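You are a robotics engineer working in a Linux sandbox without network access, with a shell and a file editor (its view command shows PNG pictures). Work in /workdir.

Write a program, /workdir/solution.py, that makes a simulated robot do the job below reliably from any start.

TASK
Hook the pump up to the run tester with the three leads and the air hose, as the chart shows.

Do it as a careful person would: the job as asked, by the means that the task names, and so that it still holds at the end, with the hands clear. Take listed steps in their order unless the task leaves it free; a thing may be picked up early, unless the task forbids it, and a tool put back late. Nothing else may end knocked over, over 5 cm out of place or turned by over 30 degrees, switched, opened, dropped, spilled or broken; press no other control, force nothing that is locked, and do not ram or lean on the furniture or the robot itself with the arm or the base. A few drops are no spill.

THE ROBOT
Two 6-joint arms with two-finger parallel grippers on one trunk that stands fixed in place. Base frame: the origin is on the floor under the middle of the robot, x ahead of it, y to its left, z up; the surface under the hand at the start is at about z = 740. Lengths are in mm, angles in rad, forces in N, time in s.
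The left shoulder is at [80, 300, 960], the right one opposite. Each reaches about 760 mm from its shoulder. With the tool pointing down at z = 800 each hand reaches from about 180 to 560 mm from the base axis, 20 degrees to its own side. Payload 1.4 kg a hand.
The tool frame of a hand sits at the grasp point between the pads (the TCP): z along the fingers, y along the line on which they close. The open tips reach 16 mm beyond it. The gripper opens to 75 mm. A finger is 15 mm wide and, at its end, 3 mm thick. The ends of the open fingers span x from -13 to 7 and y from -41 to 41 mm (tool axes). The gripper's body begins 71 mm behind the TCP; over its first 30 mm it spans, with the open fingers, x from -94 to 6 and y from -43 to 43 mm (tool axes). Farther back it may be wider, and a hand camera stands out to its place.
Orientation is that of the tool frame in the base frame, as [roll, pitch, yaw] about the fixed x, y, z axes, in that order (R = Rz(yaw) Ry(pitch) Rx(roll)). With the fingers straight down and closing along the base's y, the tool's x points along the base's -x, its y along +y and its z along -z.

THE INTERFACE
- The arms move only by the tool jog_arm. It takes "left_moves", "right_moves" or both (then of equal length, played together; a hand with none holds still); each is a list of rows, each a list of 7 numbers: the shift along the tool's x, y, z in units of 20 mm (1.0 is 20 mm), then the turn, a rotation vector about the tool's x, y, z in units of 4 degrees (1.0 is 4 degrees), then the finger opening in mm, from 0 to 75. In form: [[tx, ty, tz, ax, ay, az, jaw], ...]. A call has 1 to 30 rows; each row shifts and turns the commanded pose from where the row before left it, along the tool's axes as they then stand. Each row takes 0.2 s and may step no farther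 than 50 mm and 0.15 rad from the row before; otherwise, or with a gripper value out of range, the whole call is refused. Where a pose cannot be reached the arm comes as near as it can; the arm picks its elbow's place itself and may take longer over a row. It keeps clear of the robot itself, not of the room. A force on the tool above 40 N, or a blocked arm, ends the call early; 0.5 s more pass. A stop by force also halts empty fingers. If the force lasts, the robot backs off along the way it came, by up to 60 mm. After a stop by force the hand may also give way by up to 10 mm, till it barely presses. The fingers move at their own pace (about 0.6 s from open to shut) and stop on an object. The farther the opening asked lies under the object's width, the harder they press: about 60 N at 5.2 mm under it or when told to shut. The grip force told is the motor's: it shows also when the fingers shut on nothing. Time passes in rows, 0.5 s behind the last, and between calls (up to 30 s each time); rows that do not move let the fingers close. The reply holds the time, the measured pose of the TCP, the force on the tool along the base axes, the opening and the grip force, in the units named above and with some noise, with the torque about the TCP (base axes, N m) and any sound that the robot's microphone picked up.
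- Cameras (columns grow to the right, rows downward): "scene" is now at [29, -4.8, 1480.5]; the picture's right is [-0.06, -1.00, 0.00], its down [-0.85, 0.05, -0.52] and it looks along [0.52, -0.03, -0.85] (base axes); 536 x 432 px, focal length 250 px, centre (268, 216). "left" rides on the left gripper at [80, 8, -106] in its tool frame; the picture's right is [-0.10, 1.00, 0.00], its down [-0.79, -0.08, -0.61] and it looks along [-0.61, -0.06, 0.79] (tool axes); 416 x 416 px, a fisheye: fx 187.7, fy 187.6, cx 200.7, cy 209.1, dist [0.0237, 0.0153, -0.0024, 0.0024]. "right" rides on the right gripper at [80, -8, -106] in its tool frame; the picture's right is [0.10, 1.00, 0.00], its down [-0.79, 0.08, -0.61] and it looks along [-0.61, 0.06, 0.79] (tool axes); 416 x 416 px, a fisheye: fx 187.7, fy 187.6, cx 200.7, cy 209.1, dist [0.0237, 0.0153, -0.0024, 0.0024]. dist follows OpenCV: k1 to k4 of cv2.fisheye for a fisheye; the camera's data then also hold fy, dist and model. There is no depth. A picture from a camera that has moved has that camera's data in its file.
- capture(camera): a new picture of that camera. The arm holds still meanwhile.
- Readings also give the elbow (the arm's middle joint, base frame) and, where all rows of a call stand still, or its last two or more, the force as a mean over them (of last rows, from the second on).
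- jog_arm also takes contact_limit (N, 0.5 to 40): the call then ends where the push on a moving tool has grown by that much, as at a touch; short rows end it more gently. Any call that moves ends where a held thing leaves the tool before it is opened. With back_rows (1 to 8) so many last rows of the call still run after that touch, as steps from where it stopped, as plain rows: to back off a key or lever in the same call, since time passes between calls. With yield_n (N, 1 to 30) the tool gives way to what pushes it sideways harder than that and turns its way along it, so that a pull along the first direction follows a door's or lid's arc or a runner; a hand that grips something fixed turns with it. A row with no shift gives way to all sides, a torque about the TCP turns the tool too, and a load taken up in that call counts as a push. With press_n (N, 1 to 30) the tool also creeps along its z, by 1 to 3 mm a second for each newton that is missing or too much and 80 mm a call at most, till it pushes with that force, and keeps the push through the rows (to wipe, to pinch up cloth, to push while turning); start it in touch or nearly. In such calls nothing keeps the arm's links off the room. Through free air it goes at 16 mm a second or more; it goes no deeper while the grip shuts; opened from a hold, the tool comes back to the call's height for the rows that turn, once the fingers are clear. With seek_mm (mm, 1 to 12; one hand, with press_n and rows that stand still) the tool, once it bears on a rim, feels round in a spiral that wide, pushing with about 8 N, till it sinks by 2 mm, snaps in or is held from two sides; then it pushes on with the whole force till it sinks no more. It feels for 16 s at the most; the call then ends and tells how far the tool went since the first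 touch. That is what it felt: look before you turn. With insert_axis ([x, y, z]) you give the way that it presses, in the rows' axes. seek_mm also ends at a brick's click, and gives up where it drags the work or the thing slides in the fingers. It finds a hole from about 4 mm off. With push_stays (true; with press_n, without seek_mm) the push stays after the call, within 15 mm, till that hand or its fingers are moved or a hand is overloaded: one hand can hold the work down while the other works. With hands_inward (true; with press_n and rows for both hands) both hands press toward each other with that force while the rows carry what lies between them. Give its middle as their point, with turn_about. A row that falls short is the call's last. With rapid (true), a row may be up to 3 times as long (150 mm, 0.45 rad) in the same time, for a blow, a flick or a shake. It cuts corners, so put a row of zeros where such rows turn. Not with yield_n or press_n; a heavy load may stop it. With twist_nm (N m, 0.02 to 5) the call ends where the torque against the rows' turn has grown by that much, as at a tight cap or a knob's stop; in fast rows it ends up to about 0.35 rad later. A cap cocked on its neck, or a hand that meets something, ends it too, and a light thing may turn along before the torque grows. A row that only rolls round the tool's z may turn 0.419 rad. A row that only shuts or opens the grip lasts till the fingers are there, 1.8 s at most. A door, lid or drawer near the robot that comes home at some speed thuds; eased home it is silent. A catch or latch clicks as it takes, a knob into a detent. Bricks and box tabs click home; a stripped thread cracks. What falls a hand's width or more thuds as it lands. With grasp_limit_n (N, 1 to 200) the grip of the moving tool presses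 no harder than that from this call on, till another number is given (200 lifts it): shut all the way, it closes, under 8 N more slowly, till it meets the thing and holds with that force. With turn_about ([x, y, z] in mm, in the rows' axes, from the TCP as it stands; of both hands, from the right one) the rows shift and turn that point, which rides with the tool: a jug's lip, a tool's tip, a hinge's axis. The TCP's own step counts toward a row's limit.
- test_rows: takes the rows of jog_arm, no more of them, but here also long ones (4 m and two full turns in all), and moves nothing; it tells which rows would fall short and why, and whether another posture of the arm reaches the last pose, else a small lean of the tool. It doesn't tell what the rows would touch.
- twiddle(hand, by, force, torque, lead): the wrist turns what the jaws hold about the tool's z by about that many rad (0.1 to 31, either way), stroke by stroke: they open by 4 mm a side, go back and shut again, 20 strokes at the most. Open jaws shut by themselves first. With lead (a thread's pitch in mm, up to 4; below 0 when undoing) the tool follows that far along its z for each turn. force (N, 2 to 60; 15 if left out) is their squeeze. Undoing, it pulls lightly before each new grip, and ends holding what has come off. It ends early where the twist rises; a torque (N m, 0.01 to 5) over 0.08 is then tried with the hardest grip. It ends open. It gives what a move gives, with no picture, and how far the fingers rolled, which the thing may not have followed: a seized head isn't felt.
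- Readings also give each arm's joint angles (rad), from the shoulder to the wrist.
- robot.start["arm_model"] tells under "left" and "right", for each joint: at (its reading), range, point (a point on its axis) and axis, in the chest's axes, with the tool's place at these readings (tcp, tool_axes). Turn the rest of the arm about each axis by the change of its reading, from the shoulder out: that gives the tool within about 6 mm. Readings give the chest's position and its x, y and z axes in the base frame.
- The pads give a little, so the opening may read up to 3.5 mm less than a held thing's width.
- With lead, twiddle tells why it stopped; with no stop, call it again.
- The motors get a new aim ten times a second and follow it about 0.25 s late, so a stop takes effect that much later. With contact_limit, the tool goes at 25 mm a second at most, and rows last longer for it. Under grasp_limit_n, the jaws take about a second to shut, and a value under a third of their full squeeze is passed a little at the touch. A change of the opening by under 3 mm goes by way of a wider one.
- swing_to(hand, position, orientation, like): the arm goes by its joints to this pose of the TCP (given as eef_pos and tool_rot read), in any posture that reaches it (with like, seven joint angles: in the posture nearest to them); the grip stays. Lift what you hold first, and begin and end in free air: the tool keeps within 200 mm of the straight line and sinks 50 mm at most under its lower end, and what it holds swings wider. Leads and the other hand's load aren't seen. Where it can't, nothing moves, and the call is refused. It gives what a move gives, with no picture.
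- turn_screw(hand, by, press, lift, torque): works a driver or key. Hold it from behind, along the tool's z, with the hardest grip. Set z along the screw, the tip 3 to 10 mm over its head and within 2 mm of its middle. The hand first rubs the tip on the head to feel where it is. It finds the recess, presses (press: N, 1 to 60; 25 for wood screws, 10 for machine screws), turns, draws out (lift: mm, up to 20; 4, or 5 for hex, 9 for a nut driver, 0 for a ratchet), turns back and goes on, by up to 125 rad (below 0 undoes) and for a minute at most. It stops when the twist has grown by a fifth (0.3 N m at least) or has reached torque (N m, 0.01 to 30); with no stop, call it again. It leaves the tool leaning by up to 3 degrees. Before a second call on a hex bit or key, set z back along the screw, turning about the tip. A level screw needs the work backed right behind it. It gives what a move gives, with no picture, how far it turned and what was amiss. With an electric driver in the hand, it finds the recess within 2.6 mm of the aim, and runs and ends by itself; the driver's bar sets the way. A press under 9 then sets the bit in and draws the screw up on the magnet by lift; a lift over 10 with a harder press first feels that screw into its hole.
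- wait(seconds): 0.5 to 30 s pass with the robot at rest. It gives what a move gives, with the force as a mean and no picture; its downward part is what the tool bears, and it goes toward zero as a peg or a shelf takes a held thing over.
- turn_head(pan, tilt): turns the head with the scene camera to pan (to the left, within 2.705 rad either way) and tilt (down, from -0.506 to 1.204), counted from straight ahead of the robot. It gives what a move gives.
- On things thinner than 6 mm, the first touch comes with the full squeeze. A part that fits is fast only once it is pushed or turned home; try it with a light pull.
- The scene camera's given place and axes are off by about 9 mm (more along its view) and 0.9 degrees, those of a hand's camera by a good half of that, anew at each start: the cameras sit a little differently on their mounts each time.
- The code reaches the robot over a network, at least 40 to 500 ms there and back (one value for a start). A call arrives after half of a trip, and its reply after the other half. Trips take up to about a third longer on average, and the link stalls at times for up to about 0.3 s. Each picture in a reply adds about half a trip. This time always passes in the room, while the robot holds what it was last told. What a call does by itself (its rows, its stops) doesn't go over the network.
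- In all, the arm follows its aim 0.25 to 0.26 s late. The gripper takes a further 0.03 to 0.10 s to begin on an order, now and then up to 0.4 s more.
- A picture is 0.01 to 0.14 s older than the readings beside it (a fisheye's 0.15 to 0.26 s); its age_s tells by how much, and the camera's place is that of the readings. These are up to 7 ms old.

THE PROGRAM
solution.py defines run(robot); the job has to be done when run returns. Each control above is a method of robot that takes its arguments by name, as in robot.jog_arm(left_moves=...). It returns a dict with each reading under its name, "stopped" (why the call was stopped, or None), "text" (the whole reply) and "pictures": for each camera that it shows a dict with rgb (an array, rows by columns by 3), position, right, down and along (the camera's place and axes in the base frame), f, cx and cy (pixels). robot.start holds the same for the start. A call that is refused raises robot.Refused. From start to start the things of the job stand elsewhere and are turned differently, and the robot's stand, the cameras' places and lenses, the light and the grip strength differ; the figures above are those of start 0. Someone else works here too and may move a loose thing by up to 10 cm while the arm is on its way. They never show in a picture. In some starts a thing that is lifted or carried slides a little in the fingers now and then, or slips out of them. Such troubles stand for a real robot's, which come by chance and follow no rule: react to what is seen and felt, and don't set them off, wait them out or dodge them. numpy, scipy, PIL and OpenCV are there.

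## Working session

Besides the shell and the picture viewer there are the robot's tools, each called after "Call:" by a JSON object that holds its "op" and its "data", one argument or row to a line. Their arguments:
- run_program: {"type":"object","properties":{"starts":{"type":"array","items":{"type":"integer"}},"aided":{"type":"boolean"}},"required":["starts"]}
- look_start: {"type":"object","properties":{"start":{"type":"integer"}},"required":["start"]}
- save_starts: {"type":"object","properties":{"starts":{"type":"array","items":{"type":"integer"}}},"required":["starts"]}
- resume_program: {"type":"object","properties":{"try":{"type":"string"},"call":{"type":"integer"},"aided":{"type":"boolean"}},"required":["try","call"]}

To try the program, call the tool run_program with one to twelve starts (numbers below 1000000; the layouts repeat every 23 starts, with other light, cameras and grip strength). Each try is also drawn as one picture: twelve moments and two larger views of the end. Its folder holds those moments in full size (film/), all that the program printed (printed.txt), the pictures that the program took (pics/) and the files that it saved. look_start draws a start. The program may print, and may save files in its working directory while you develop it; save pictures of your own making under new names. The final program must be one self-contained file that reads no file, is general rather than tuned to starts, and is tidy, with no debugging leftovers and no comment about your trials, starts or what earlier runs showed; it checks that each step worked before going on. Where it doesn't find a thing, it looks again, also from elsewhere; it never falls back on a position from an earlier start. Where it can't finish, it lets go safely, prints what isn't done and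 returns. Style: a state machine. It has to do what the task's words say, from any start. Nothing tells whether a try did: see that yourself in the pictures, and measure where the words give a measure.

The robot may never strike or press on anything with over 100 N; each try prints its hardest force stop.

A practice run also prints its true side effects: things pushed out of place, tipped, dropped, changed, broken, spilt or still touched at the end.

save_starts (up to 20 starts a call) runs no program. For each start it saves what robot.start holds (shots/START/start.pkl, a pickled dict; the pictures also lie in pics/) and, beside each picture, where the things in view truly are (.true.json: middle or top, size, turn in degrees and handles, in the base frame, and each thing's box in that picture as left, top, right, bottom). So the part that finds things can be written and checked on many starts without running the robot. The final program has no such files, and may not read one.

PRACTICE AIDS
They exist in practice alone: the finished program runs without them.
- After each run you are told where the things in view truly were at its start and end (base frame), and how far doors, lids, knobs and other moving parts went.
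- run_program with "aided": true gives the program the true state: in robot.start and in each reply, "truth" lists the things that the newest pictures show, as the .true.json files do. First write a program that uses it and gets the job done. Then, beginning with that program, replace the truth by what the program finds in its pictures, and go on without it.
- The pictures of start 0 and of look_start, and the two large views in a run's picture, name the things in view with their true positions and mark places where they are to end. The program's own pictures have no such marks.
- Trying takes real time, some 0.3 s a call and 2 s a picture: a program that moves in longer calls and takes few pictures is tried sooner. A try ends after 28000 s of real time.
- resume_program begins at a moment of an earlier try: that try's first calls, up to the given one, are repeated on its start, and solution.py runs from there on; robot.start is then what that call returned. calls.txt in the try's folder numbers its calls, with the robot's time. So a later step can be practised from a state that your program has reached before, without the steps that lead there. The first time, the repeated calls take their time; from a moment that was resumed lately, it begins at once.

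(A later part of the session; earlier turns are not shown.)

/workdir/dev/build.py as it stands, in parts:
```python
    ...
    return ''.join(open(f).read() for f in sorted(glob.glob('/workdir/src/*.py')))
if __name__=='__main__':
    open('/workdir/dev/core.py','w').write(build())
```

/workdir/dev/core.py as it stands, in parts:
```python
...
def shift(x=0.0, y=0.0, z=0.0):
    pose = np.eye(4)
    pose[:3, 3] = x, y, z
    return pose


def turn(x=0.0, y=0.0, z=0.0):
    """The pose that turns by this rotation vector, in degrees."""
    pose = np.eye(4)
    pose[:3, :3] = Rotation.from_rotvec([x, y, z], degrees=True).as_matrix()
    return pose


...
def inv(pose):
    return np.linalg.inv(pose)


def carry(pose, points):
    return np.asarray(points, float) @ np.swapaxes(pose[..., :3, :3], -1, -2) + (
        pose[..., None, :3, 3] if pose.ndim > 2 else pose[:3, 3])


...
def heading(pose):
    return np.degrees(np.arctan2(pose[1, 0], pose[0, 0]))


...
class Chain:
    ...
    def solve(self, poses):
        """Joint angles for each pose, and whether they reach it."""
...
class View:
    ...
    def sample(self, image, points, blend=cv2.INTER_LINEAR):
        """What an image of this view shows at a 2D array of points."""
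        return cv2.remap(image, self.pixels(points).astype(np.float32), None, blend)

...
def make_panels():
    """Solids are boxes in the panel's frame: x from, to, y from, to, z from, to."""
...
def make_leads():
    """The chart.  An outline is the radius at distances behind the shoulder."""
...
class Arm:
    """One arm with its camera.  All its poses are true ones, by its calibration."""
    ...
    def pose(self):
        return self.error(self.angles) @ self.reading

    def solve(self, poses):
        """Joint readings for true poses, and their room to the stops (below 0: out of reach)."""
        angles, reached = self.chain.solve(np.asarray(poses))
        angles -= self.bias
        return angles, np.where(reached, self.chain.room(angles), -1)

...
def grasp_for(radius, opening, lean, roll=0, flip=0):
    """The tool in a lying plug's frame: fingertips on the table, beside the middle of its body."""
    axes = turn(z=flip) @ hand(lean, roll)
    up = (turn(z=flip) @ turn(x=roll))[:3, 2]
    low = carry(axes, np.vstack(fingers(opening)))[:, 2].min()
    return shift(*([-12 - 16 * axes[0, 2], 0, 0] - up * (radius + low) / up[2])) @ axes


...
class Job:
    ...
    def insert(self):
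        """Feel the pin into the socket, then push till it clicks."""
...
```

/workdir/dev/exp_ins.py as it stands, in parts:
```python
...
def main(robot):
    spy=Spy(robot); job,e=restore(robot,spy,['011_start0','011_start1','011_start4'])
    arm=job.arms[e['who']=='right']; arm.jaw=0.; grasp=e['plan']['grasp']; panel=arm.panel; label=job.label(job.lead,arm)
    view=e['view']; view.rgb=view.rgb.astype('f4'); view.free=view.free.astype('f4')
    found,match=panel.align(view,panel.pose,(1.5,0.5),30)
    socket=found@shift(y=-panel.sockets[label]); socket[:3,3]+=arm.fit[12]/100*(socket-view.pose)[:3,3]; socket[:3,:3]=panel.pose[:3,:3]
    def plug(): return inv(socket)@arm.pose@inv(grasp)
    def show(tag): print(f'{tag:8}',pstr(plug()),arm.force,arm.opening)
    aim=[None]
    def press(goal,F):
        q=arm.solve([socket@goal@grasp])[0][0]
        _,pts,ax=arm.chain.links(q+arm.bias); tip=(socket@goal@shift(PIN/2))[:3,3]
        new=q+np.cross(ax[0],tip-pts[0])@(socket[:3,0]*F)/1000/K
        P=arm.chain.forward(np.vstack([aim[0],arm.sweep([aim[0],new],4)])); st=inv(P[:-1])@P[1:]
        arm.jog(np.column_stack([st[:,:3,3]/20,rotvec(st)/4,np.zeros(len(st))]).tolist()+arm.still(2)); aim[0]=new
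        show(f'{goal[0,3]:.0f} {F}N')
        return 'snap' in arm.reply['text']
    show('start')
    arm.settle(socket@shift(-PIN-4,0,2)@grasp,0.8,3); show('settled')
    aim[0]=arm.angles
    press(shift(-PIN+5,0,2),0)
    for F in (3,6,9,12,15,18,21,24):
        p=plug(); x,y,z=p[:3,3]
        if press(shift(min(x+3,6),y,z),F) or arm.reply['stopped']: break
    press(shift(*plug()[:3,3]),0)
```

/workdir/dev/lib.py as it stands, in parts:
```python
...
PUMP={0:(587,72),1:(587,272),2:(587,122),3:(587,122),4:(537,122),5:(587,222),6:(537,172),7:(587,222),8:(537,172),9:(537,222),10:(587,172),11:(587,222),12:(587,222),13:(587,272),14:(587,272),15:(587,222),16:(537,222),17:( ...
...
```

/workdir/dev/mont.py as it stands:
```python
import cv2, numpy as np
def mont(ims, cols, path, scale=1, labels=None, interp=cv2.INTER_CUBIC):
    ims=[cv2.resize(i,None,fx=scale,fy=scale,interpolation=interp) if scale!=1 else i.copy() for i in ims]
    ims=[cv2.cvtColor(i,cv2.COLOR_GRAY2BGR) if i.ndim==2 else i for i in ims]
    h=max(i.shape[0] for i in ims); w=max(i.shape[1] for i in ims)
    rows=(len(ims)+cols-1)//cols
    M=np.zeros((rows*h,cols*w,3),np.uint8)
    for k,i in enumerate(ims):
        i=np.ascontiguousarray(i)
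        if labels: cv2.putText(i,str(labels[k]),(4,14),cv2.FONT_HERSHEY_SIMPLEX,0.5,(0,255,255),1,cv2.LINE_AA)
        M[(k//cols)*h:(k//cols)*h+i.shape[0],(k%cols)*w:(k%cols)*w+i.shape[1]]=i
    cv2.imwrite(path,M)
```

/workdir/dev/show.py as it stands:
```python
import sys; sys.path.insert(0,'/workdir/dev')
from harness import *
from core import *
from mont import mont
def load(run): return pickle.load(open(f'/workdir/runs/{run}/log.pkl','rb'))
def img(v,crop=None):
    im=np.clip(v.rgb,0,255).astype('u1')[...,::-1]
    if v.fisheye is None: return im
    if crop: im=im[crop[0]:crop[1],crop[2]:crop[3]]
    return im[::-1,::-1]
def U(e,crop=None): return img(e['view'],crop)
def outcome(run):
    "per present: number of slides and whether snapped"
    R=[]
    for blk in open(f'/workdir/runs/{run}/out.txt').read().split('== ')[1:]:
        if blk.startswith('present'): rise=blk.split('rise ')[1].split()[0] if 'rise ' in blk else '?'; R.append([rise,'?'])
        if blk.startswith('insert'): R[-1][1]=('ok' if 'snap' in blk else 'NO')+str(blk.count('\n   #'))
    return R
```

View /workdir/v/a.png

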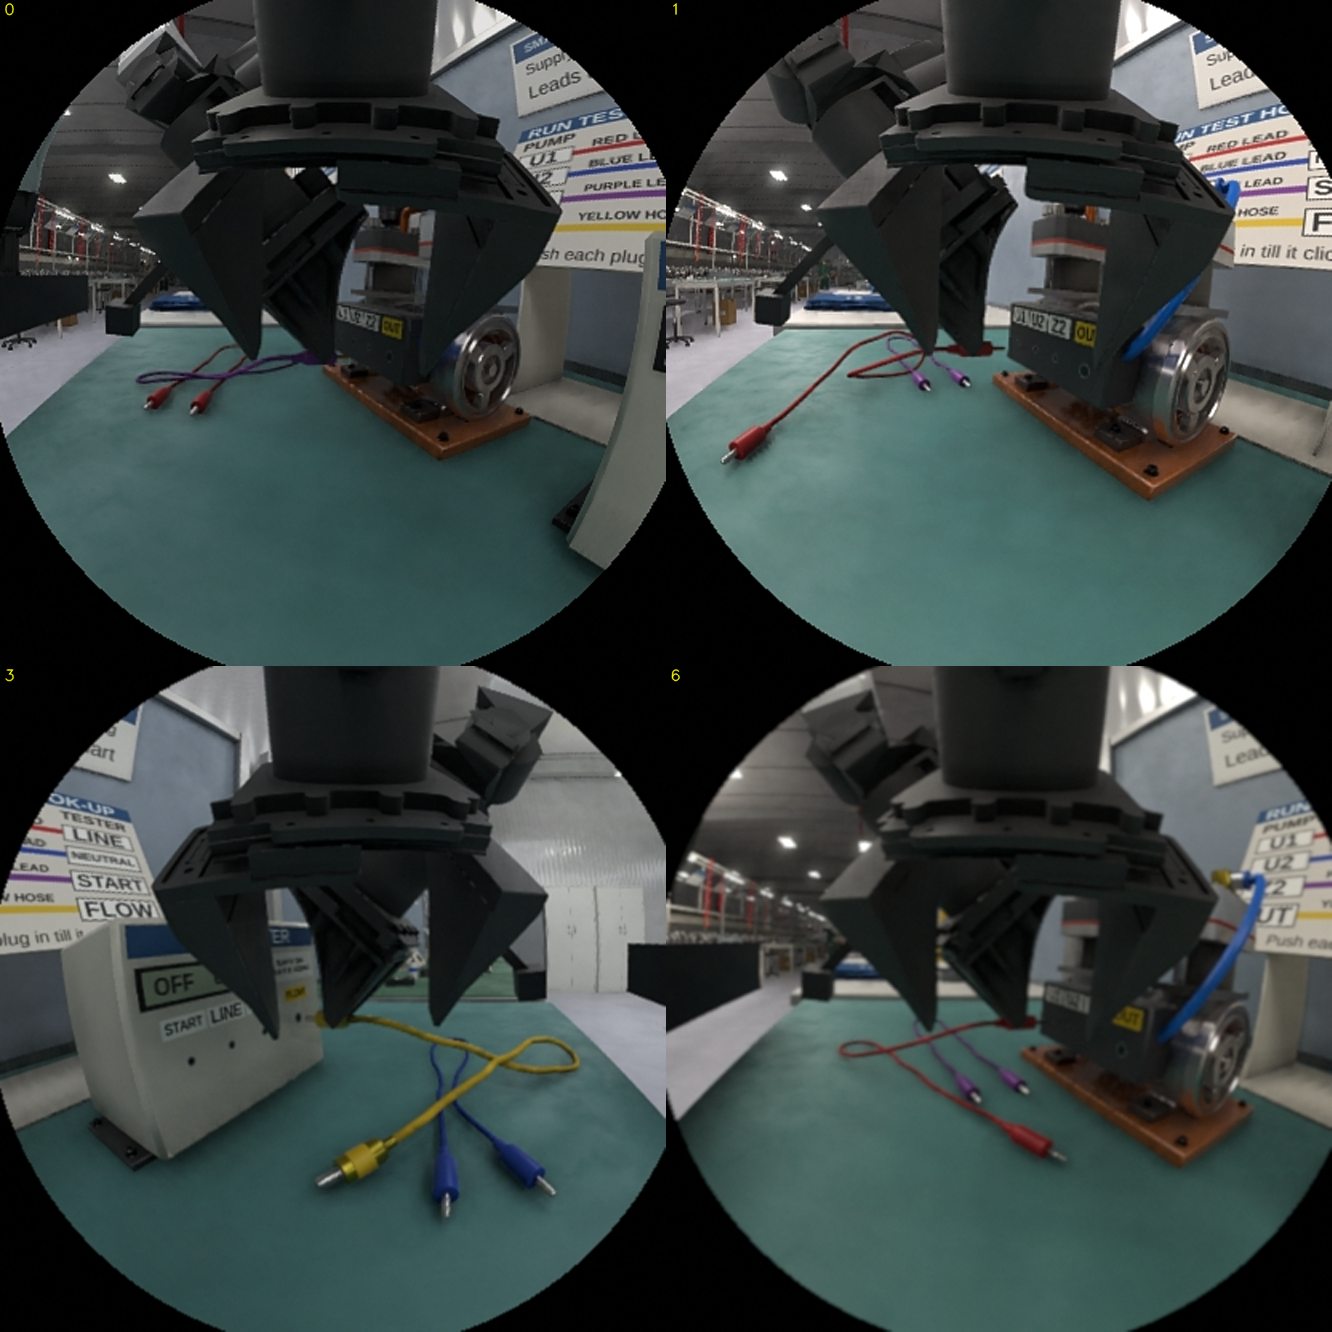

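```bash
cd /workdir; cat > dev/t20.py <<'E'
import sys; sys.path.insert(0,'/workdir/dev')
from show import *
for run in ('011_start0','011_start1','011_start4','016_start0','016_start1','016_start3','016_start6'):
    L=load(run); O=outcome(run); k=0
    for e in L:
        if e['tag']!='present': continue
        a=e['arms'][e['who']=='right']; P=a['pose']@inv(e['plan']['grasp']); c=(P@shift(-12))[:3,3]
        T=[t for t in e['truth'] if 'plug' in t['name'] and e['lead'].split()[0].replace('air','hose') in t['name']]
        if not T: print('none'); k+=1; continue
        t=min(T,key=lambda t:np.linalg.norm(np.array(t['centre'])-c))
        eu=Rotation.from_matrix(P[:3,:3]).as_euler('ZYX',degrees=True)
        print(run,e['n'],e['lead'][:6],e['who'][0],'open',a['opening'],'d',np.array(t['centre'])-c,'yaw',t['yaw'],'tilt',t.get('tilt'),t['foot_top_z'],'hand',eu[:2],'from',round(heading(e['plan']['plug'])),O[k]); k+=1
E
python3 dev/t20.py
```

```text
011_start0 62 purple l open 10.5 d [-0.3  0.  -3.5] yaw 87.0 tilt 89 [785.0, 803.0] hand [-0.3  0.2] from -62 ['-3.5', 'NO63']
011_start0 152 air ho r open 13.3 d [10.3  0.  -2.6] yaw -89.0 tilt 91 [790.0, 811.0] hand [-0.1 -0.1] from 87 ['-4.75', 'ok33']
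011_start0 268 blue l r open 10.9 d [10.8 -0.1  0.1] yaw -89.0 tilt 90 [787.0, 804.0] hand [-0.2  0.6] from 80 ['-3.75', 'ok8']
011_start0 376 red le l open 10.8 d [ 0.4 -0.8 -2.6] yaw 84.0 tilt 88 [786.0, 804.0] hand [0.1 0.2] from -110 ['-3.75', 'NO46']
011_start0 458 red le l open 11.3 d [-0.7 -0.7 -1.2] yaw -99.0 tilt 92 [794.0, 811.0] hand [-0.2 -0.1] from 5 ['-1.75', 'ok8']
011_start0 517 red le r open 10.6 d [12.4 -1.7  0.5] yaw 85.0 tilt 88 [792.0, 811.0] hand [ 0.2 -0.2] from -36 ['-3.0', 'NO57']
011_start0 594 red le r open 11.8 d [14.2 -0.1  3.5] yaw -71.0 tilt 71 [789.0, 823.0] hand [-0.3 -0.4] from -7 ['2.5', 'NO43']
011_start0 721 blue l l open 10.5 d [ 8.1 -1.4 -1.8] yaw -93.0 tilt 89 [787.0, 806.0] hand [-0.   0.6] from 62 ['-2.5', 'ok49']
011_start0 790 blue l l open 11.0 d [ 6.4 -1.4 -0.8] yaw -90.0 tilt 92 [795.0, 815.0] hand [-0.3 -0.9] from -46 ['0.25', 'NO41']
011_start1 78 red le l open 11.1 d [-17.5   4.8   0.9] yaw -34.0 tilt 89 [793.0, 806.0] hand [-0.6  0.4] from -80 ['-1.0', 'ok7']
011_start1 151 red le r open 11.4 d [ 4.8 -2.6 -0.7] yaw -90.0 tilt 90 [797.0, 811.0] hand [0.1 0.1] from -40 ['-2.25', 'NO54']
011_start1 226 purple l open 10.5 d [-16.9   2.9  -0. ] yaw 91.0 tilt 91 [791.0, 809.0] hand [-0.2  0.2] from -49 ['-1.0', 'NO60']
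011_start1 305 purple l open 11.3 d [-13.6   5.2   0. ] yaw 89.0 tilt 90 [795.0, 813.0] hand [-0.2  0.2] from -6 ['-1.5', 'ok19']
011_start1 359 air ho r open 13.8 d [ 4.4 -2.  -0.8] yaw -92.0 tilt 89 [787.0, 808.0] hand [-0.2  0.2] from 103 ['-3.5', 'NO47']
011_start1 426 air ho r open 13.6 d [ 6.4 -2.  -1.5] yaw -90.0 tilt 90 [794.0, 815.0] hand [-0.3 -0. ] from 63 ['-2.5', 'ok54']
011_start1 559 red le r open 11.0 d [ 5.7 -2.1 -2. ] yaw -90.0 tilt 90 [793.0, 810.0] hand [ 0.3 -0.1] from -11 ['-3.25', 'NO54']
011_start1 689 red le r open 10.8 d [ 6.2 -2.2 -1.5] yaw -91.0 tilt 90 [796.0, 814.0] hand [-0.3 -0.3] from 32 ['-3.0', 'NO48']
011_start1 808 blue l r open 10.7 d [ 4.5 -2.2 -1.5] yaw -89.0 tilt 90 [789.0, 806.0] hand [-0.1 -0. ] from 92 ['-3.75', 'NO38']
011_start1 870 air ho r open 13.6 d [ 5.5 -2.1 -0.4] yaw -89.0 tilt 90 [794.0, 815.0] hand [-0.2 -0.1] from 72 ['-2.25', 'ok14']
011_start1 962 red le r open 10.7 d [10.8 -2.3  0.9] yaw -95.0 tilt 92 [792.0, 810.0] hand [0.2 0.3] from -20 ['-1.25', 'ok8']
011_start1 1010 blue l r open 11.0 d [ 8.3 -1.5  0.6] yaw -92.0 tilt 89 [793.0, 810.0] hand [0.  0.2] from 61 ['-2.5', 'NO52']
011_start4 75 red le l open 10.7 d [-9.  -3.6  1.6] yaw 91.0 tilt 91 [788.0, 805.0] hand [-0.2  0.5] from -113 ['-1.75', 'ok8']
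011_start4 189 red le r open 10.9 d [-4.8 -1.2  0.9] yaw 56.0 tilt 75 [785.0, 815.0] hand [0.2 0. ] from -9 ['1.75', 'NO45']
011_start4 256 purple l open 10.6 d [-9.7 -3.3 -0.4] yaw 90.0 tilt 90 [791.0, 808.0] hand [0.2 0.4] from -95 ['-2.0', 'ok8']
011_start4 335 purple r open 11.0 d [-5.6 -1.3 -1.6] yaw -78.0 tilt 84 [789.0, 811.0] hand [-0.4 -0.1] from -43 ['-3.0', 'NO61']
011_start4 417 purple r open 10.8 d [-5.8 -0.8 -1.9] yaw -90.0 tilt 90 [791.0, 808.0] hand [0.1 0.2] from -63 ['-3.25', 'ok43']
011_start4 477 air ho r open 13.6 d [-5.   0.3  0.4] yaw -87.0 tilt 91 [791.0, 812.0] hand [-0.6 -0.4] from 85 ['-4.5', 'ok13']
011_start4 535 red le r open 11.2 d [-4.3  0.1  1.8] yaw 69.0 tilt 86 [793.0, 811.0] hand [0.2 0.1] from -5 ['-2.75', 'ok9']
011_start4 609 blue l r open 10.9 d [-5.   0.  -2.6] yaw 86.0 tilt 91 [786.0, 804.0] hand [-0.2  0.2] from 103 ['-6.25', 'ok13']
011_start4 654 blue l l open 11.3 d [-6.6 -4.1  0.6] yaw -90.0 tilt 91 [790.0, 809.0] hand [0.6 0.1] from -57 ['-1.5', 'ok7']
016_start0 62 purple l open 10.7 d [-0.2 -2.2 -3.2] yaw 88.0 tilt 89 [786.0, 804.0] hand [-0.1  0.4] from -62 ['-3.75', 'NO0']
016_start1 76 red le l open 10.6 d [-12.9   2.8  -0.4] yaw 89.0 tilt 90 [788.0, 805.0] hand [0.1 0.5] from -98 ['-2.0', 'NO0']
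016_start3 80 air ho r open 13.5 d [ 7.7  2.4 -1.2] yaw -94.0 tilt 89 [791.0, 813.0] hand [-0.3 -0.2] from 17 ['-3.75', 'NO0']
016_start6 61 red le l open 10.6 d [10.6 -2.4 -2.8] yaw 90.0 tilt 90 [792.0, 809.0] hand [ 0.4 -0.6] from -69 ['-3.25', 'NO0']
```

```bash
cd /workdir; cat > dev/held.py <<'E'
import sys; sys.path.insert(0,'/workdir/dev')
from show import *
def samples(runs):
    for run in runs:
        for e in load(run):
            if e['tag']!='present': continue
            a=e['arms'][e['who']=='right']; P=a['pose']@inv(e['plan']['grasp']); c=(P@shift(-12))[:3,3]
            T=[t for t in e['truth'] if 'plug' in t['name'] and e['lead'].split()[0].replace('air','hose') in t['name']]
            t=min(T,key=lambda t:np.linalg.norm(np.array(t['centre'])-c)) if T else None
            v=e['view']; v.rgb=v.rgb.astype('f4'); v.free=v.free.astype('f4')
            lead=[l for l in make_leads() if l.name==e['lead']][0]
            plug=v.pose@inv(v.in_tool@a['mount'])@inv(e['plan']['grasp'])
            yield dict(run=run,e=e,view=v,lead=lead,plug=plug,t=t,arm=a)
OLD=('011_start0','011_start1','011_start4','016_start0','016_start1','016_start3','016_start6')
if __name__=='__main__':
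    S=list(samples(OLD)); pickle.dump(S,open('/workdir/dev/held.pkl','wb'))
    S.sort(key=lambda s:s['t']['tilt']); ims=[];labs=[]
    for s in S:
        z,y=np.mgrid[16:-20:-0.2,16:-16:-0.2]
        im=s['view'].sample(s['view'].rgb,carry(s['plug'],np.stack([0*z-24,y,z],-1)),cv2.INTER_CUBIC)*s['arm']['balance']
        im=(255*(np.clip(im,0,255)/255)**0.6).astype('u1')[...,::-1].copy()
        for k in range(0,360,20): cv2.circle(im,(int(80+32.5*np.cos(np.radians(k))),int(80+32.5*np.sin(np.radians(k)))),0,(255,255,255),1)
        ims.append(im); labs.append(f"{s['t']['tilt']} {s['run'][-1]}/{s['e']['n']}")
    mont(ims,9,'/workdir/v/a.png',1,labs)
E
python3 dev/held.py
```

```text
(no output)
```

View /workdir/v/a.png

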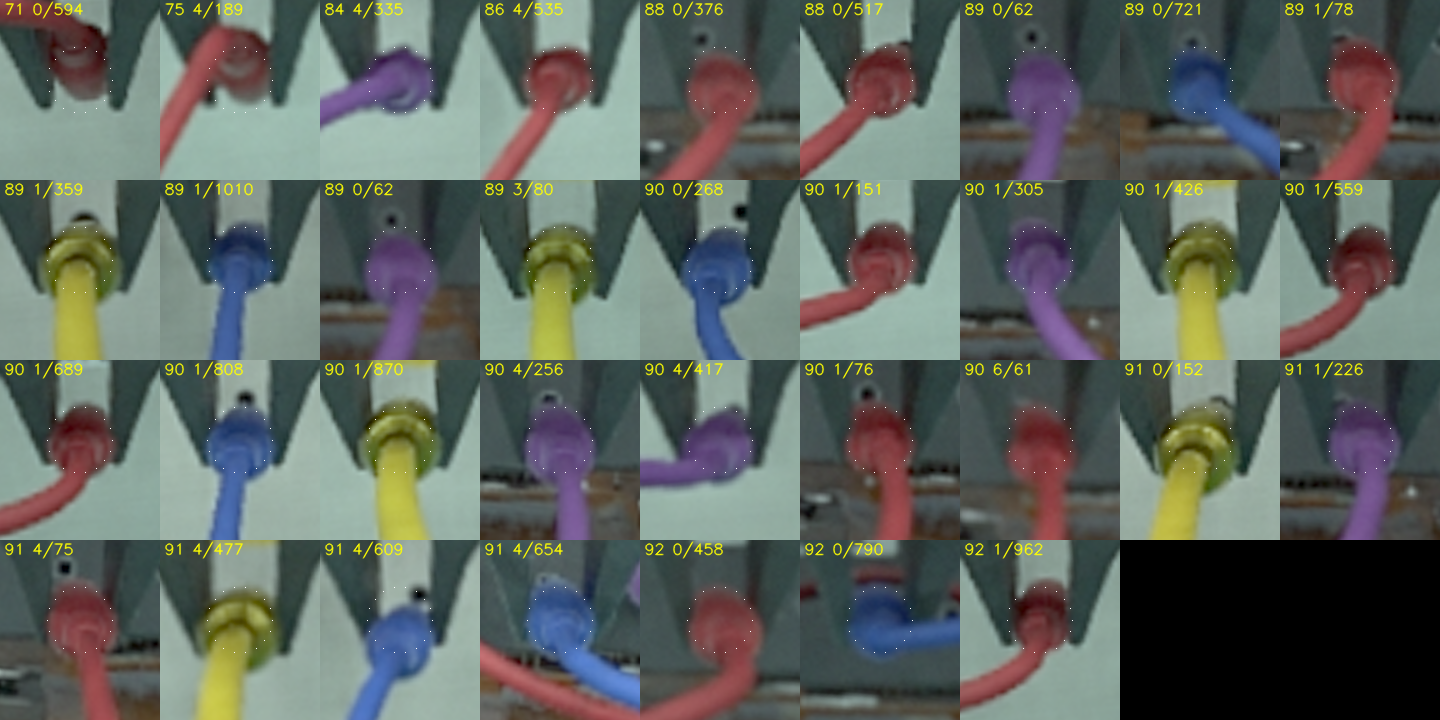

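```bash
cd /workdir; cat > dev/t21.py <<'E'
from held import *
S=pickle.load(open('/workdir/dev/held.pkl','rb')); S.sort(key=lambda s:s['t']['tilt'])
def fit(view,balance,lead,plug,sig=0.7,knee=40,pw=0.004):
    z,y=np.mgrid[20:-20:-0.25,15:-15:-0.25]
    rgb=np.maximum(view.sample(view.rgb,carry(plug,np.stack([0*z-12,y,z],-1)),cv2.INTER_CUBIC),0)*balance
    colour=np.add(lead.hue,MAT_HUE)
    share=((rgb[...,[0,2]]-rgb[...,1:2])@colour/(colour@colour)/(rgb.mean(-1)+knee)).astype('f4')
    ref=np.percentile(share[np.hypot(y,z)<6],30); share=np.clip(share/max(ref,0.1),0,1).astype('f4')
    eye=(inv(plug)@view.pose)[:3,3]; z,y=z[24:-24,12:-12],y[24:-24,12:-12]
    along=np.arange(0,30.); radii=np.interp(along,*lead.outline); R=[]
    for pitch,back in product(np.arange(-4,23,2),(-6,0,6)):
        pose=shift(back-12)@turn(y=pitch)@shift(12)
        c=carry(pose,np.outer(along,[-1,0,0])); sc=(-12-eye[0])/(c[:,0]-eye[0]); c=eye+(c-eye)*sc[:,None]
        inside=(radii*sc-np.hypot(y[...,None]-c[:,1],z[...,None]-c[:,2])).max(-1)
        k=inside*np.exp(-inside**2/2/sig**2); k=np.where(k>0,k/k[k>0].sum(),-k/k[k<0].sum()).astype('f4')
        _,score,_,(col,row)=cv2.minMaxLoc(cv2.matchTemplate(share,k,cv2.TM_CCORR))
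        R.append((score-pw*abs(pitch)/2-0.001*abs(back),pitch,back,3-col/4,6-row/4,inside,(col,row)))
    return max(R,key=lambda r:r[0]),R,share
if __name__=='__main__':
  ims=[];labs=[]
  for s in S:
    b,R,share=fit(s['view'],s['arm']['balance'],s['lead'],s['plug'],pw=0)
    e=s['e']; P=e['panels'][e['who']=='right']; dz=s['t']['centre'][2]-802-((s['plug']@shift(-12))[2,3]-P[2,3]-1.3)
    prof=[max(r[0] for r in R if r[1]==p) for p in range(-4,23,2)]
    print(s['run'][-8:],e['n'],e['lead'][:4],'true',90-s['t']['tilt'],'dz %.1f'%dz,'| %.2f'%b[0],b[1:5],' '.join('%2.0f'%(100*(b[0]-p)) for p in prof))
    im=cv2.cvtColor((share*200).astype('u1'),cv2.COLOR_GRAY2BGR); m=np.abs(b[5])<0.13; c,r=b[6]; im[r:r+m.shape[0],c:c+m.shape[1]][m]=(0,0,255); ims.append(im); labs.append(f"{90-s['t']['tilt']}:{b[1]}")
  mont(ims,9,'/workdir/v/a.png',1.25,labs)
E
cd dev; python3 t21.py | sed 's/np.int64//g;s/np.float64//g'
```

```text
1_start0 594 red  true 19 dz 1.7 | 0.70 ((16), 6, 1.75, 1.75) 25 23 20 16 13 13 13 13 11  5  0  0  5 10
1_start4 189 red  true 15 dz 0.3 | 0.60 ((12), 6, 1.25, 1.5) 23 21 17 13 12 10  7  2  0  5 11 13 15 17
1_start4 335 purp true 6 dz -2.2 | 0.60 ((6), 6, 0.75, -2.25) 26 23 16  7  2  0  2  7 14 19 22 24 26 27
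1_start4 535 red  true 4 dz -1.0 | 0.61 ((4), 6, 1.25, -1.75) 17 13  8  3  0  2  5 10 13 15 16 17 18 19
1_start0 376 red  true 2 dz -2.4 | 0.60 ((2), -6, -0.5, -2.5)  6  4  0  0  2  3  2  4  6  7  6  6  5  6
1_start0 517 red  true 2 dz -1.3 | 0.64 ((4), 6, 0.75, -3.0) 18 13  6  1  0  1  1  2  5  8 13 20 23 25
1_start0 62 purp true 1 dz -3.4 | 0.56 ((-2), -6, -0.5, -2.75)  2  0  1  4  8 10  8  5  3  5  8 10 10 10
1_start0 721 blue true 1 dz -2.1 | 0.45 ((-4), 6, -0.75, -2.75)  0  0  1  2  4  3  3  2  2  3  4  7  9 11
1_start1 78 red  true 1 dz 0.0 | 0.51 ((4), 0, -0.75, -0.75)  6  3  2  0  0  0  0  0  1  3  7 11 13 14
1_start1 359 air  true 1 dz -0.4 | 0.46 ((-2), 0, 0.5, -3.0)  0  0  0  1  1  1  1  1  2  2  1  2  3  4
1_start1 1010 blue true 1 dz -0.6 | 0.51 ((4), 0, 0.0, -1.5)  8  4  2  0  0  1  1  1  2  6  9 11 12 13
6_start0 62 purp true 1 dz -2.4 | 0.56 ((0), -6, 0.25, -2.5)  5  1  0  1  4  5  4  3  4  7 10 11 11 12
6_start3 80 air  true 1 dz -2.0 | 0.44 ((0), 0, 0.75, -3.5)  0  0  0  0  1  1  1  1  1  1  2  2  2  3
1_start0 268 blue true 0 dz -1.3 | 0.55 ((2), -6, 0.5, -2.25)  7  5  1  0  2  5  7  7  7  8 11 14 16 20
1_start1 151 red  true 0 dz -0.3 | 0.65 ((2), 6, 0.25, -2.25) 19 12  4  0  0  1  1  1  3  6 13 18 19 21
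1_start1 305 purp true 0 dz -0.6 | 0.52 ((10), 0, 0.0, -2.25)  3  1  1  0  1  1  1  0  1  3  5  6  8 10
1_start1 426 air  true 0 dz -1.1 | 0.45 ((-2), 0, 0.25, -2.75)  0  0  0  1  2  2  2  2  2  2  2  3  3  3
1_start1 559 red  true 0 dz -1.6 | 0.69 ((2), 6, 0.0, -3.0) 17 11  4  0  1  2  2  2  6 10 15 17 18 19
1_start1 689 red  true 0 dz -1.1 | 0.67 ((4), 6, 0.25, -2.75) 20 13  5  0  0  1  1  1  3  7 11 13 15 17
1_start1 808 blue true 0 dz -1.1 | 0.54 ((4), -6, -0.25, -1.5)  9  6  3  1  0  0  1  1  2  5  8 11 13 14
1_start1 870 air  true 0 dz 0.0 | 0.45 ((-2), 0, 0.25, -2.25)  0  0  0  1  2  2  2  2  1  2  2  2  2  3
1_start4 256 purp true 0 dz -1.7 | 0.54 ((2), -6, 0.25, -1.5)  4  2  1  0  1  3  3  3  3  3  5  8 11 13
1_start4 417 purp true 0 dz -2.5 | 0.60 ((2), 0, 1.0, -2.5) 17  9  4  0  0  1  3  8 12 17 21 24 26 28
6_start1 76 red  true 0 dz -0.9 | 0.49 ((12), 6, -0.75, -3.5)  4  1  0  1  2  2  1  1  0  2  5  9 11 10
6_start6 61 red  true 0 dz -2.5 | 0.53 ((-2), 0, -0.75, -3.25)  0  0  1  2  5  8  8  6  5  4  4  5  6  8
1_start0 152 air  true -1 dz -1.7 | 0.44 ((-2), -6, 1.0, -3.5)  1  0  0  1  2  3  3  3  3  2  2  2  3  4
1_start1 226 purp true -1 dz -0.6 | 0.49 ((10), -6, -0.5, -1.75)  3  1  1  0  0  0  0  0  1  3  6  8  9 10
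1_start4 75 red  true -1 dz -0.3 | 0.51 ((2), 0, -0.75, -1.75)  3  2  1  0  0  1  1  1  1  3  6  8  8  8
1_start4 477 air  true -1 dz -2.5 | 0.42 ((-2), 0, 1.0, -3.75)  0  0  0  1  1  1  1  1  1  2  4  5  7  9
1_start4 609 blue true -1 dz -5.2 | 0.41 ((-4), -6, -1.0, -4.25)  0  4  5  5  5  5  5  3  1  2  5  9 12 13
1_start4 654 blue true -1 dz -0.5 | 0.41 ((2), 0, -0.25, -1.25)  3  2  0  0  0  1  1  1  1  2  4  6  7  9
1_start0 458 red  true -2 dz -1.0 | 0.53 ((0), -6, -1.0, -1.75)  4  1  0  1  3  4  4  3  5  9 12 15 18 18
1_start0 790 blue true -2 dz -1.1 | 0.42 ((-2), 0, -0.25, -1.0)  0  0  1  2  2  2  2  2  3  3  3  4  6  9
1_start1 962 red  true -2 dz -0.4 | 0.54 ((2), 6, 0.0, -1.5) 13  8  3  0  2  3  3  3  4  4  6  8 11 15
```

View /workdir/v/a.png

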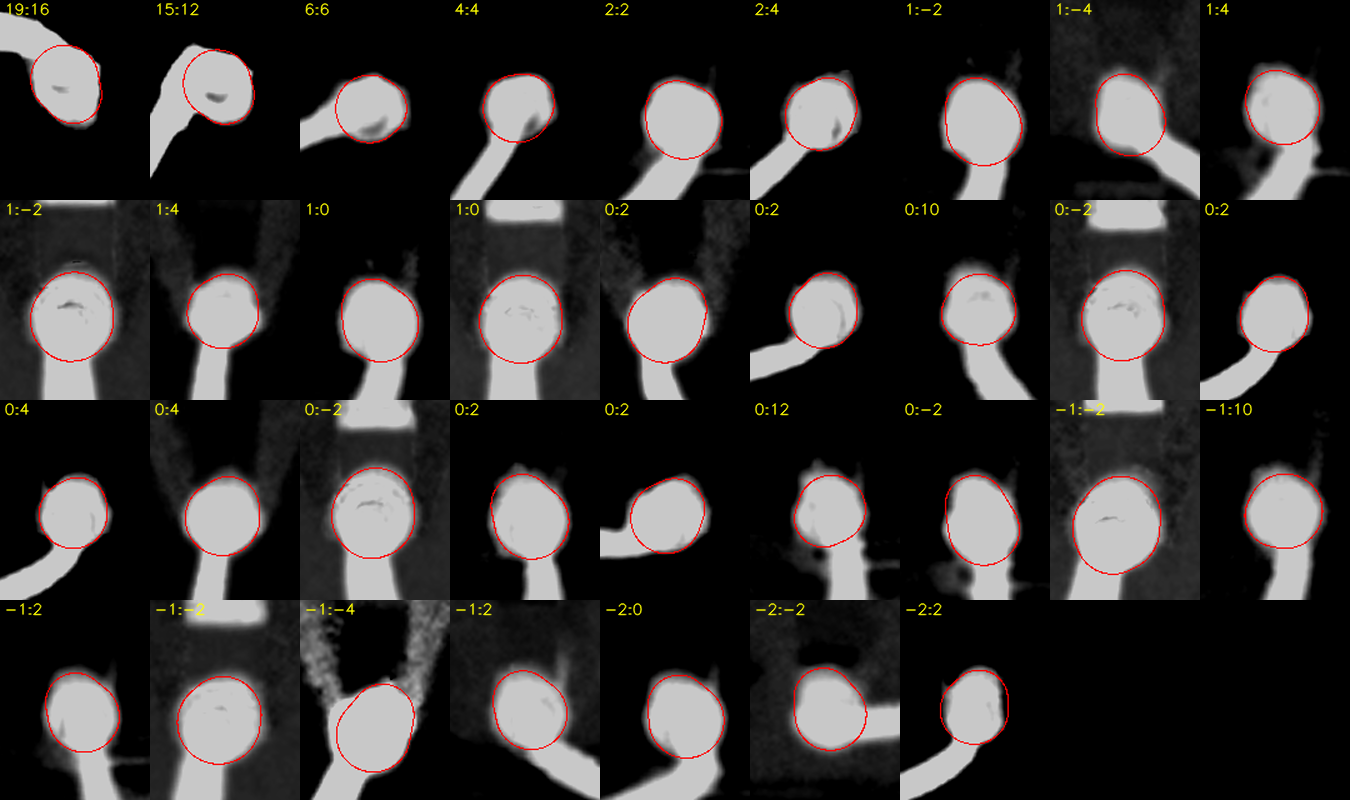

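```bash
cd /workdir; cat > dev/brief.py <<'E'
import sys,re
for run in sys.argv[1:]:
    print('#####',run); out=''
    for l in open(f'/workdir/runs/{run}/out.txt'):
        l=l.rstrip(); f=lambda s:re.sub(r'\[(-?\d+)\.\d (-?\d+)\.\d \d+\.\d \| (-?\d+)\.\d [-\d. ]+\]',r'(\1,\2,\3)',s)
        if l.startswith('== survey'): out+='\n'+l.split()[2]+' '+l.split()[3]
        elif l.startswith('  aim'): out+=' '+f(l[6:]).replace(' lead','').replace('air ','').replace('left','L').replace('right','R')
        elif l.startswith('  plan'): out+=' > '+re.sub(r' open [\d.]+| gx [-\d.]+| plug(?= \()| -> $','',f(l[7:]+' ')).replace('left','L').replace('right','R').replace('cost ','c').replace('lean ','l').rstrip('-> ')
        elif l.startswith('  opening'): out+=' o'+l.split()[1]
        elif l.startswith('== release'): out+=' OK'
        elif l.startswith('== search'): out+=' SEARCH'
        elif l.startswith('  held'): out+=l[1:]
        elif l.startswith('   <'):
            for k in ('thud','pop','blocked','leant','left the tool','above 40','snap','fell short'):
                if k in l: out+=f' <{k}>'
        elif not l.startswith((' ','==')): out+=' !! '+l[:90]
    print(out)
E
python3 dev/brief.py 011_start4 011_start0
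cat > dev/t22.py <<'E'
import sys; sys.path.insert(0,'/workdir/dev')
from show import *
from lib import PUMP
class R: start=pickle.load(open('/workdir/shots/1/start.pkl','rb'))
P=make_panels(); arms=[Arm(R,n,p) for n,p in zip(('left','right'),P)]
print(PUMP)
g=grasp_for(6.5,0,47)
for a in arms:
  for x in (480,530,580):
    ys=np.arange(-450,451,50); poses=np.array([shift(x,y,802)@g for y in ys]); q,room=a.solve(poses)
    print(a.name,x,' '.join(f'{y}:{r:.2f}' for y,r in zip(ys,room) if y*a.side<150))
E
python3 dev/t22.py
```

```text
##### 011_start4

#49 t=96 red (366,106,-113) L > plug L c-5 (374,104,-112) l47 <leant> <blocked> <leant> !! pick: stopped in row 2 (left hand): the arm was blocked; the commanded pose is now the mea <leant> <leant>
#58 t=117 red (325,123,-112) L > plug L c-1 (329,118,-113) l47 o10.7 <snap> OK
#85 t=174 red (366,105,-115) L > move L c36 (374,104,-113) l0 -> (390,0,-30) o10.7
#102 t=210 red (381,-4,-54) R > move R c31 (384,-8,-55) l20 -> (390,-70,-30) o11.0
#121 t=252 red (382,-78,-59) R > move R c31 (384,-79,-58) l20 -> (418,-175,-60) o11.1
#137 t=291 red (411,-175,-78) R > move R c31 (411,-174,-80) l0 -> (390,-245,-60) o10.7
#155 t=332 red (381,-240,-93) R > move R c39 (380,-235,-94) l20 -> (446,-35,-30) o11.0
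#172 t=373 red (454,-32,-7) R > plug R c-6 (453,-35,-9) l47 o10.9 !! insert: the plug does not go home
#240 t=492 purple (368,222,-93) L > plug L c1 (371,215,-95) l47 o10.6 <snap> OK
#266 t=544 purple (446,230,-7) L > move L c39 (450,226,-8) l47 -> (446,0,0) o10.5
#283 t=586 purple (438,-6,-9) L > move L c32 (442,-4,-9) l47 -> (446,-70,-30) o11.0
#300 t=627 purple (443,-75,-37) L > move L c33 (445,-75,-40) l47 -> (418,-175,-30) o11.6
#319 t=673 purple (412,-182,-42) R > plug R c-5 (410,-180,-43) l47 o11.0 !! insert: the plug does not go home
#402 t=822 purple (415,-255,-63) R > plug R c-6 (413,-251,-63) l47 o10.8 <snap> <pop> <snap> OK
#462 t=929 hose (287,-100,86) R > plug R c-5 (290,-93,85) l47 o13.7 <snap> OK
#492 t=986 hose (334,-106,88) R > move R c38 (336,-98,88) l25 -> (418,0,30) o13.9
#508 t=1022 hose (257,-175,169) R !! inspect: the plug of the air hose is gone
#514 t=1038 hose (256,-175,169) R !! inspect: the plug of the air hose is gone
#520 t=1051 red (426,-112,-6) R > plug R c-6 (424,-114,-5) l47 o11.2 <snap> OK
#546 t=1098 hose (407,-43,70) L > pull L c137 (416,-38,64) l-25 -> (334,175,60) !! pick: the fingers came down on something
#560 t=1132 hose (407,-43,70) L > move L c169 (416,-39,64) l0 -> (390,175,60) !! pick: the fingers came down on something
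#575 t=1167 hose (413,-46,63) L > pull L c182 (415,-48,62) l-25 -> (362,175,60) !! pick: the fingers came down on something
#590 t=1202 blue (290,-170,105) R > plug R c18 (292,-166,103) l47 o10.9 <snap> OK
#624 t=1268 blue (245,-179,80) R > move R c42 (248,-173,81) l0 -> (334,-140,-60) o11.0
#640 t=1308 blue (336,-138,-57) L > plug L c-5 (344,-138,-57) l47 o11.3 <snap> OK
#663 t=1355 hose (402,-99,78) R > move R c93 (402,-100,68) l25 -> (390,175,60) !! pick: the fingers came down on something
#677 t=1390 hose (413,-101,61) R > pull R c191 (411,-103,59) l0 -> (390,-280,-60) o4.3
#693 t=1434 hose (462,-257,-16) R > pull R c146 (453,-209,42) l0 -> (334,70,-60) o4.8 !! lay_down: the arm fell short !! recover: the arm fell short !! Not done: the air hose is not in OUT. !! real 2623 calls 715 pics 87 plugged [2, 2, 2, 1] setbacks [2, 0, 1, 7] moves 28
##### 011_start0

#47 t=85 purple (597,259,-56) L > plug L c-6 (609,258,-62) l47 o10.5 !! insert: the plug does not go home
#131 t=228 purple (559,223,19) L !! inspect: the plug of the purple lead is gone
#137 t=245 hose (349,-151,89) R > plug R c-5 (336,-141,87) l47 o13.4 <snap> OK
#187 t=330 hose (395,-153,85) R > move R c35 (381,-151,84) l0 -> (390,-70,30) o0.0 <left the tool> !! lay_down: stopped in row 2 (right hand): the held thing left the tool; the commanded pose 
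#200 t=357 hose (417,-157,79) R > move R c80 (406,-154,77) l0 -> (418,-70,30) o13.8
#216 t=392 hose (416,-76,73) R > move R c32 (406,-74,72) l0 -> (390,-35,30) o13.6
#233 t=428 hose (399,-50,82) R > move R c77 (390,-46,80) l0 -> (390,0,30) o13.7
#250 t=465 <thud> hose (494,-86,54) L !! inspect: no view of the plug
#252 t=471 hose (494,-86,54) L !! inspect: no view of the plug
#253 t=471 hose (494,-86,54) L !! inspect: no view of the plug
#254 t=471 hose (494,-86,53) L !! inspect: no view of the plug
#255 t=471 blue (371,-243,80) R > plug R c-6 (357,-233,80) l47 o10.9 <snap> OK
#278 t=520 blue (327,-242,78) R > move R c50 (314,-231,76) l0 -> (390,-70,30) !! pick: the fingers came down on something
#291 t=546 blue (329,-242,73) R > move R c102 (315,-231,74) l0 -> (390,-70,30) !! pick: the fingers came down on something
#304 t=575 purple (559,223,19) L !! inspect: the plug of the purple lead is gone
#310 t=590 purple (559,222,18) L > move L c71 (566,222,17) l25 -> (474,70,30) o11.3
#326 t=626 purple (518,144,20) L > pull L c124 (526,145,20) l25 -> (418,0,30) o1.4
#344 t=669 purple (481,48,16) L !! inspect: the plug of the purple lead is gone
#351 t=693 purple (481,48,17) L !! inspect: the plug of the purple lead is gone
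#359 t=720 red (376,91,-109) L > plug L c-6 (379,91,-110) l47 o10.8 !! insert: the plug does not go home
#428 t=840 red (335,104,-98) L > move L c35 (337,106,-97) l0 -> (334,245,-60) o11.0
#444 t=872 red (450,115,7) L > plug L c-6 (456,120,5) l47 o11.3 <snap> OK
#468 t=916 red (296,232,-114) L > move L c41 (298,238,-114) l0 -> (390,105,-30) o11.3
#485 t=953 red (383,99,-37) R > move R c35 (374,108,-39) l0 -> (418,-70,-30) o11.9
#502 t=987 red (434,-74,-33) R > plug R c-5 (424,-73,-36) l47 o10.6 !! insert: the plug does not go home
#580 t=1117 red (399,-113,-4) R > plug R c-6 (387,-112,-7) l47 o11.8 !! insert: the plug does not go home
#643 t=1217 red (451,-62,-102) L !! inspect: the plug of the red lead is gone
#650 t=1238 red (451,-62,-102) L !! inspect: the plug of the red lead is gone
#658 t=1264 blue (329,-243,73) R > pull R c128 (317,-232,72) l0 -> (418,-105,30) o1.9
#674 t=1305 blue (448,-92,47) R > move R c77 (440,-93,46) l0 -> (390,-70,30) o11.0
#691 t=1344 blue (401,-65,47) L > move L c124 (402,-67,46) l0 -> (390,140,30) o10.9
#707 t=1380 blue (379,140,63) L > plug L c15 (380,141,62) l47 o10.6 <snap> <pop> !! insert: the plug does not go home
#776 t=1493 blue (420,104,-47) L > plug L c11 (423,104,-46) l47 o11.1 !! insert: the plug does not go home
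#837 t=1590 blue (413,117,-27) L > move L c29 (414,117,-30) l0 -> (418,175,-30) o11.8
#852 t=1624 blue (413,117,-27) L SEARCH !! inspect: no view of the plug
#862 t=1647 hose (544,-101,35) R > pull R c127 (534,-99,32) l25 -> (446,140,30) o4.8 !! lay_down: the arm fell short !! recover: the arm fell short !! Not done: the red lead is not in LINE. !! Not done: the blue lead is not in U2. !! Not done: the purple lead is not in Z2. !! Not done: the purple lead is not in START. !! Not done: the air hose is not in OUT. !! real 3572 calls 880 pics 99 plugged [1, 1, 0, 1] setbacks [5, 5, 5, 6] moves 36
{0: (587, 72), 1: (587, 272), 2: (587, 122), 3: (587, 122), 4: (537, 122), 5: (587, 222), 6: (537, 172), 7: (587, 222), 8: (537, 172), 9: (537, 222), 10: (587, 172), 11: (587, 222), 12: (587, 222), 13: (587, 272), 14: (587, 272), 15: (587, 222), 16: (537, 222), 17: (537, 172), 18: (587, 72), 19: (587, 122), 20: (537, 172), 21: (587, 272), 22: (587, 122)}
left 480 -450:-1.00 -400:-1.00 -350:-1.00 -300:-1.00 -250:-1.00 -200:-1.00 -150:0.86 -100:0.91 -50:0.95 0:1.00 50:1.05 100:0.91
left 530 -450:-1.00 -400:-1.00 -350:-1.00 -300:-1.00 -250:-1.00 -200:-1.00 -150:0.32 -100:0.96 -50:1.00 0:1.04 50:1.10 100:1.11
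left 580 -450:-1.00 -400:-1.00 -350:-1.00 -300:-1.00 -250:-1.00 -200:-1.00 -150:-1.00 -100:0.58 -50:1.01 0:1.09 50:1.14 100:1.21
right 480 -100:0.91 -50:1.05 0:1.00 50:0.95 100:0.91 150:0.86 200:-1.00 250:-1.00 300:-1.00 350:-1.00 400:-1.00 450:-1.00
right 530 -100:1.11 -50:1.10 0:1.04 50:1.00 100:0.96 150:0.33 200:-1.00 250:-1.00 300:-1.00 350:-1.00 400:-1.00 450:-1.00
right 580 -100:1.21 -50:1.14 0:1.09 50:1.01 100:0.58 150:-1.00 200:-1.00 250:-1.00 300:-1.00 350:-1.00 400:-1.00 450:-1.00
```

```bash
cd /workdir; cat > dev/t23.py <<'E'
import sys; sys.path.insert(0,'/workdir/dev')
from show import *
ims=[];labs=[]
for run,ns in (('011_start0',(131,187,278,344,643)),('011_start4',(508,546,663))):
    L=load(run)
    for n in ns:
        e=[e for e in L if e['n']>n and e['tag']=='inspect'][0]; ims.append(U(e)); labs.append(f"{run[-1]} {e['n']} {e['lead']}")
e=[e for e in load('011_start0') if e['n']>=250 and e['who']=='scene'][0]; ims.append(cv2.resize(U(e)[130:338,170:378],None,fx=2,fy=2)); labs.append('scene 250')
mont(ims,3,'/workdir/v/a.png',1.05,labs)
E
python3 dev/t23.py
```

```text
(no output)
```

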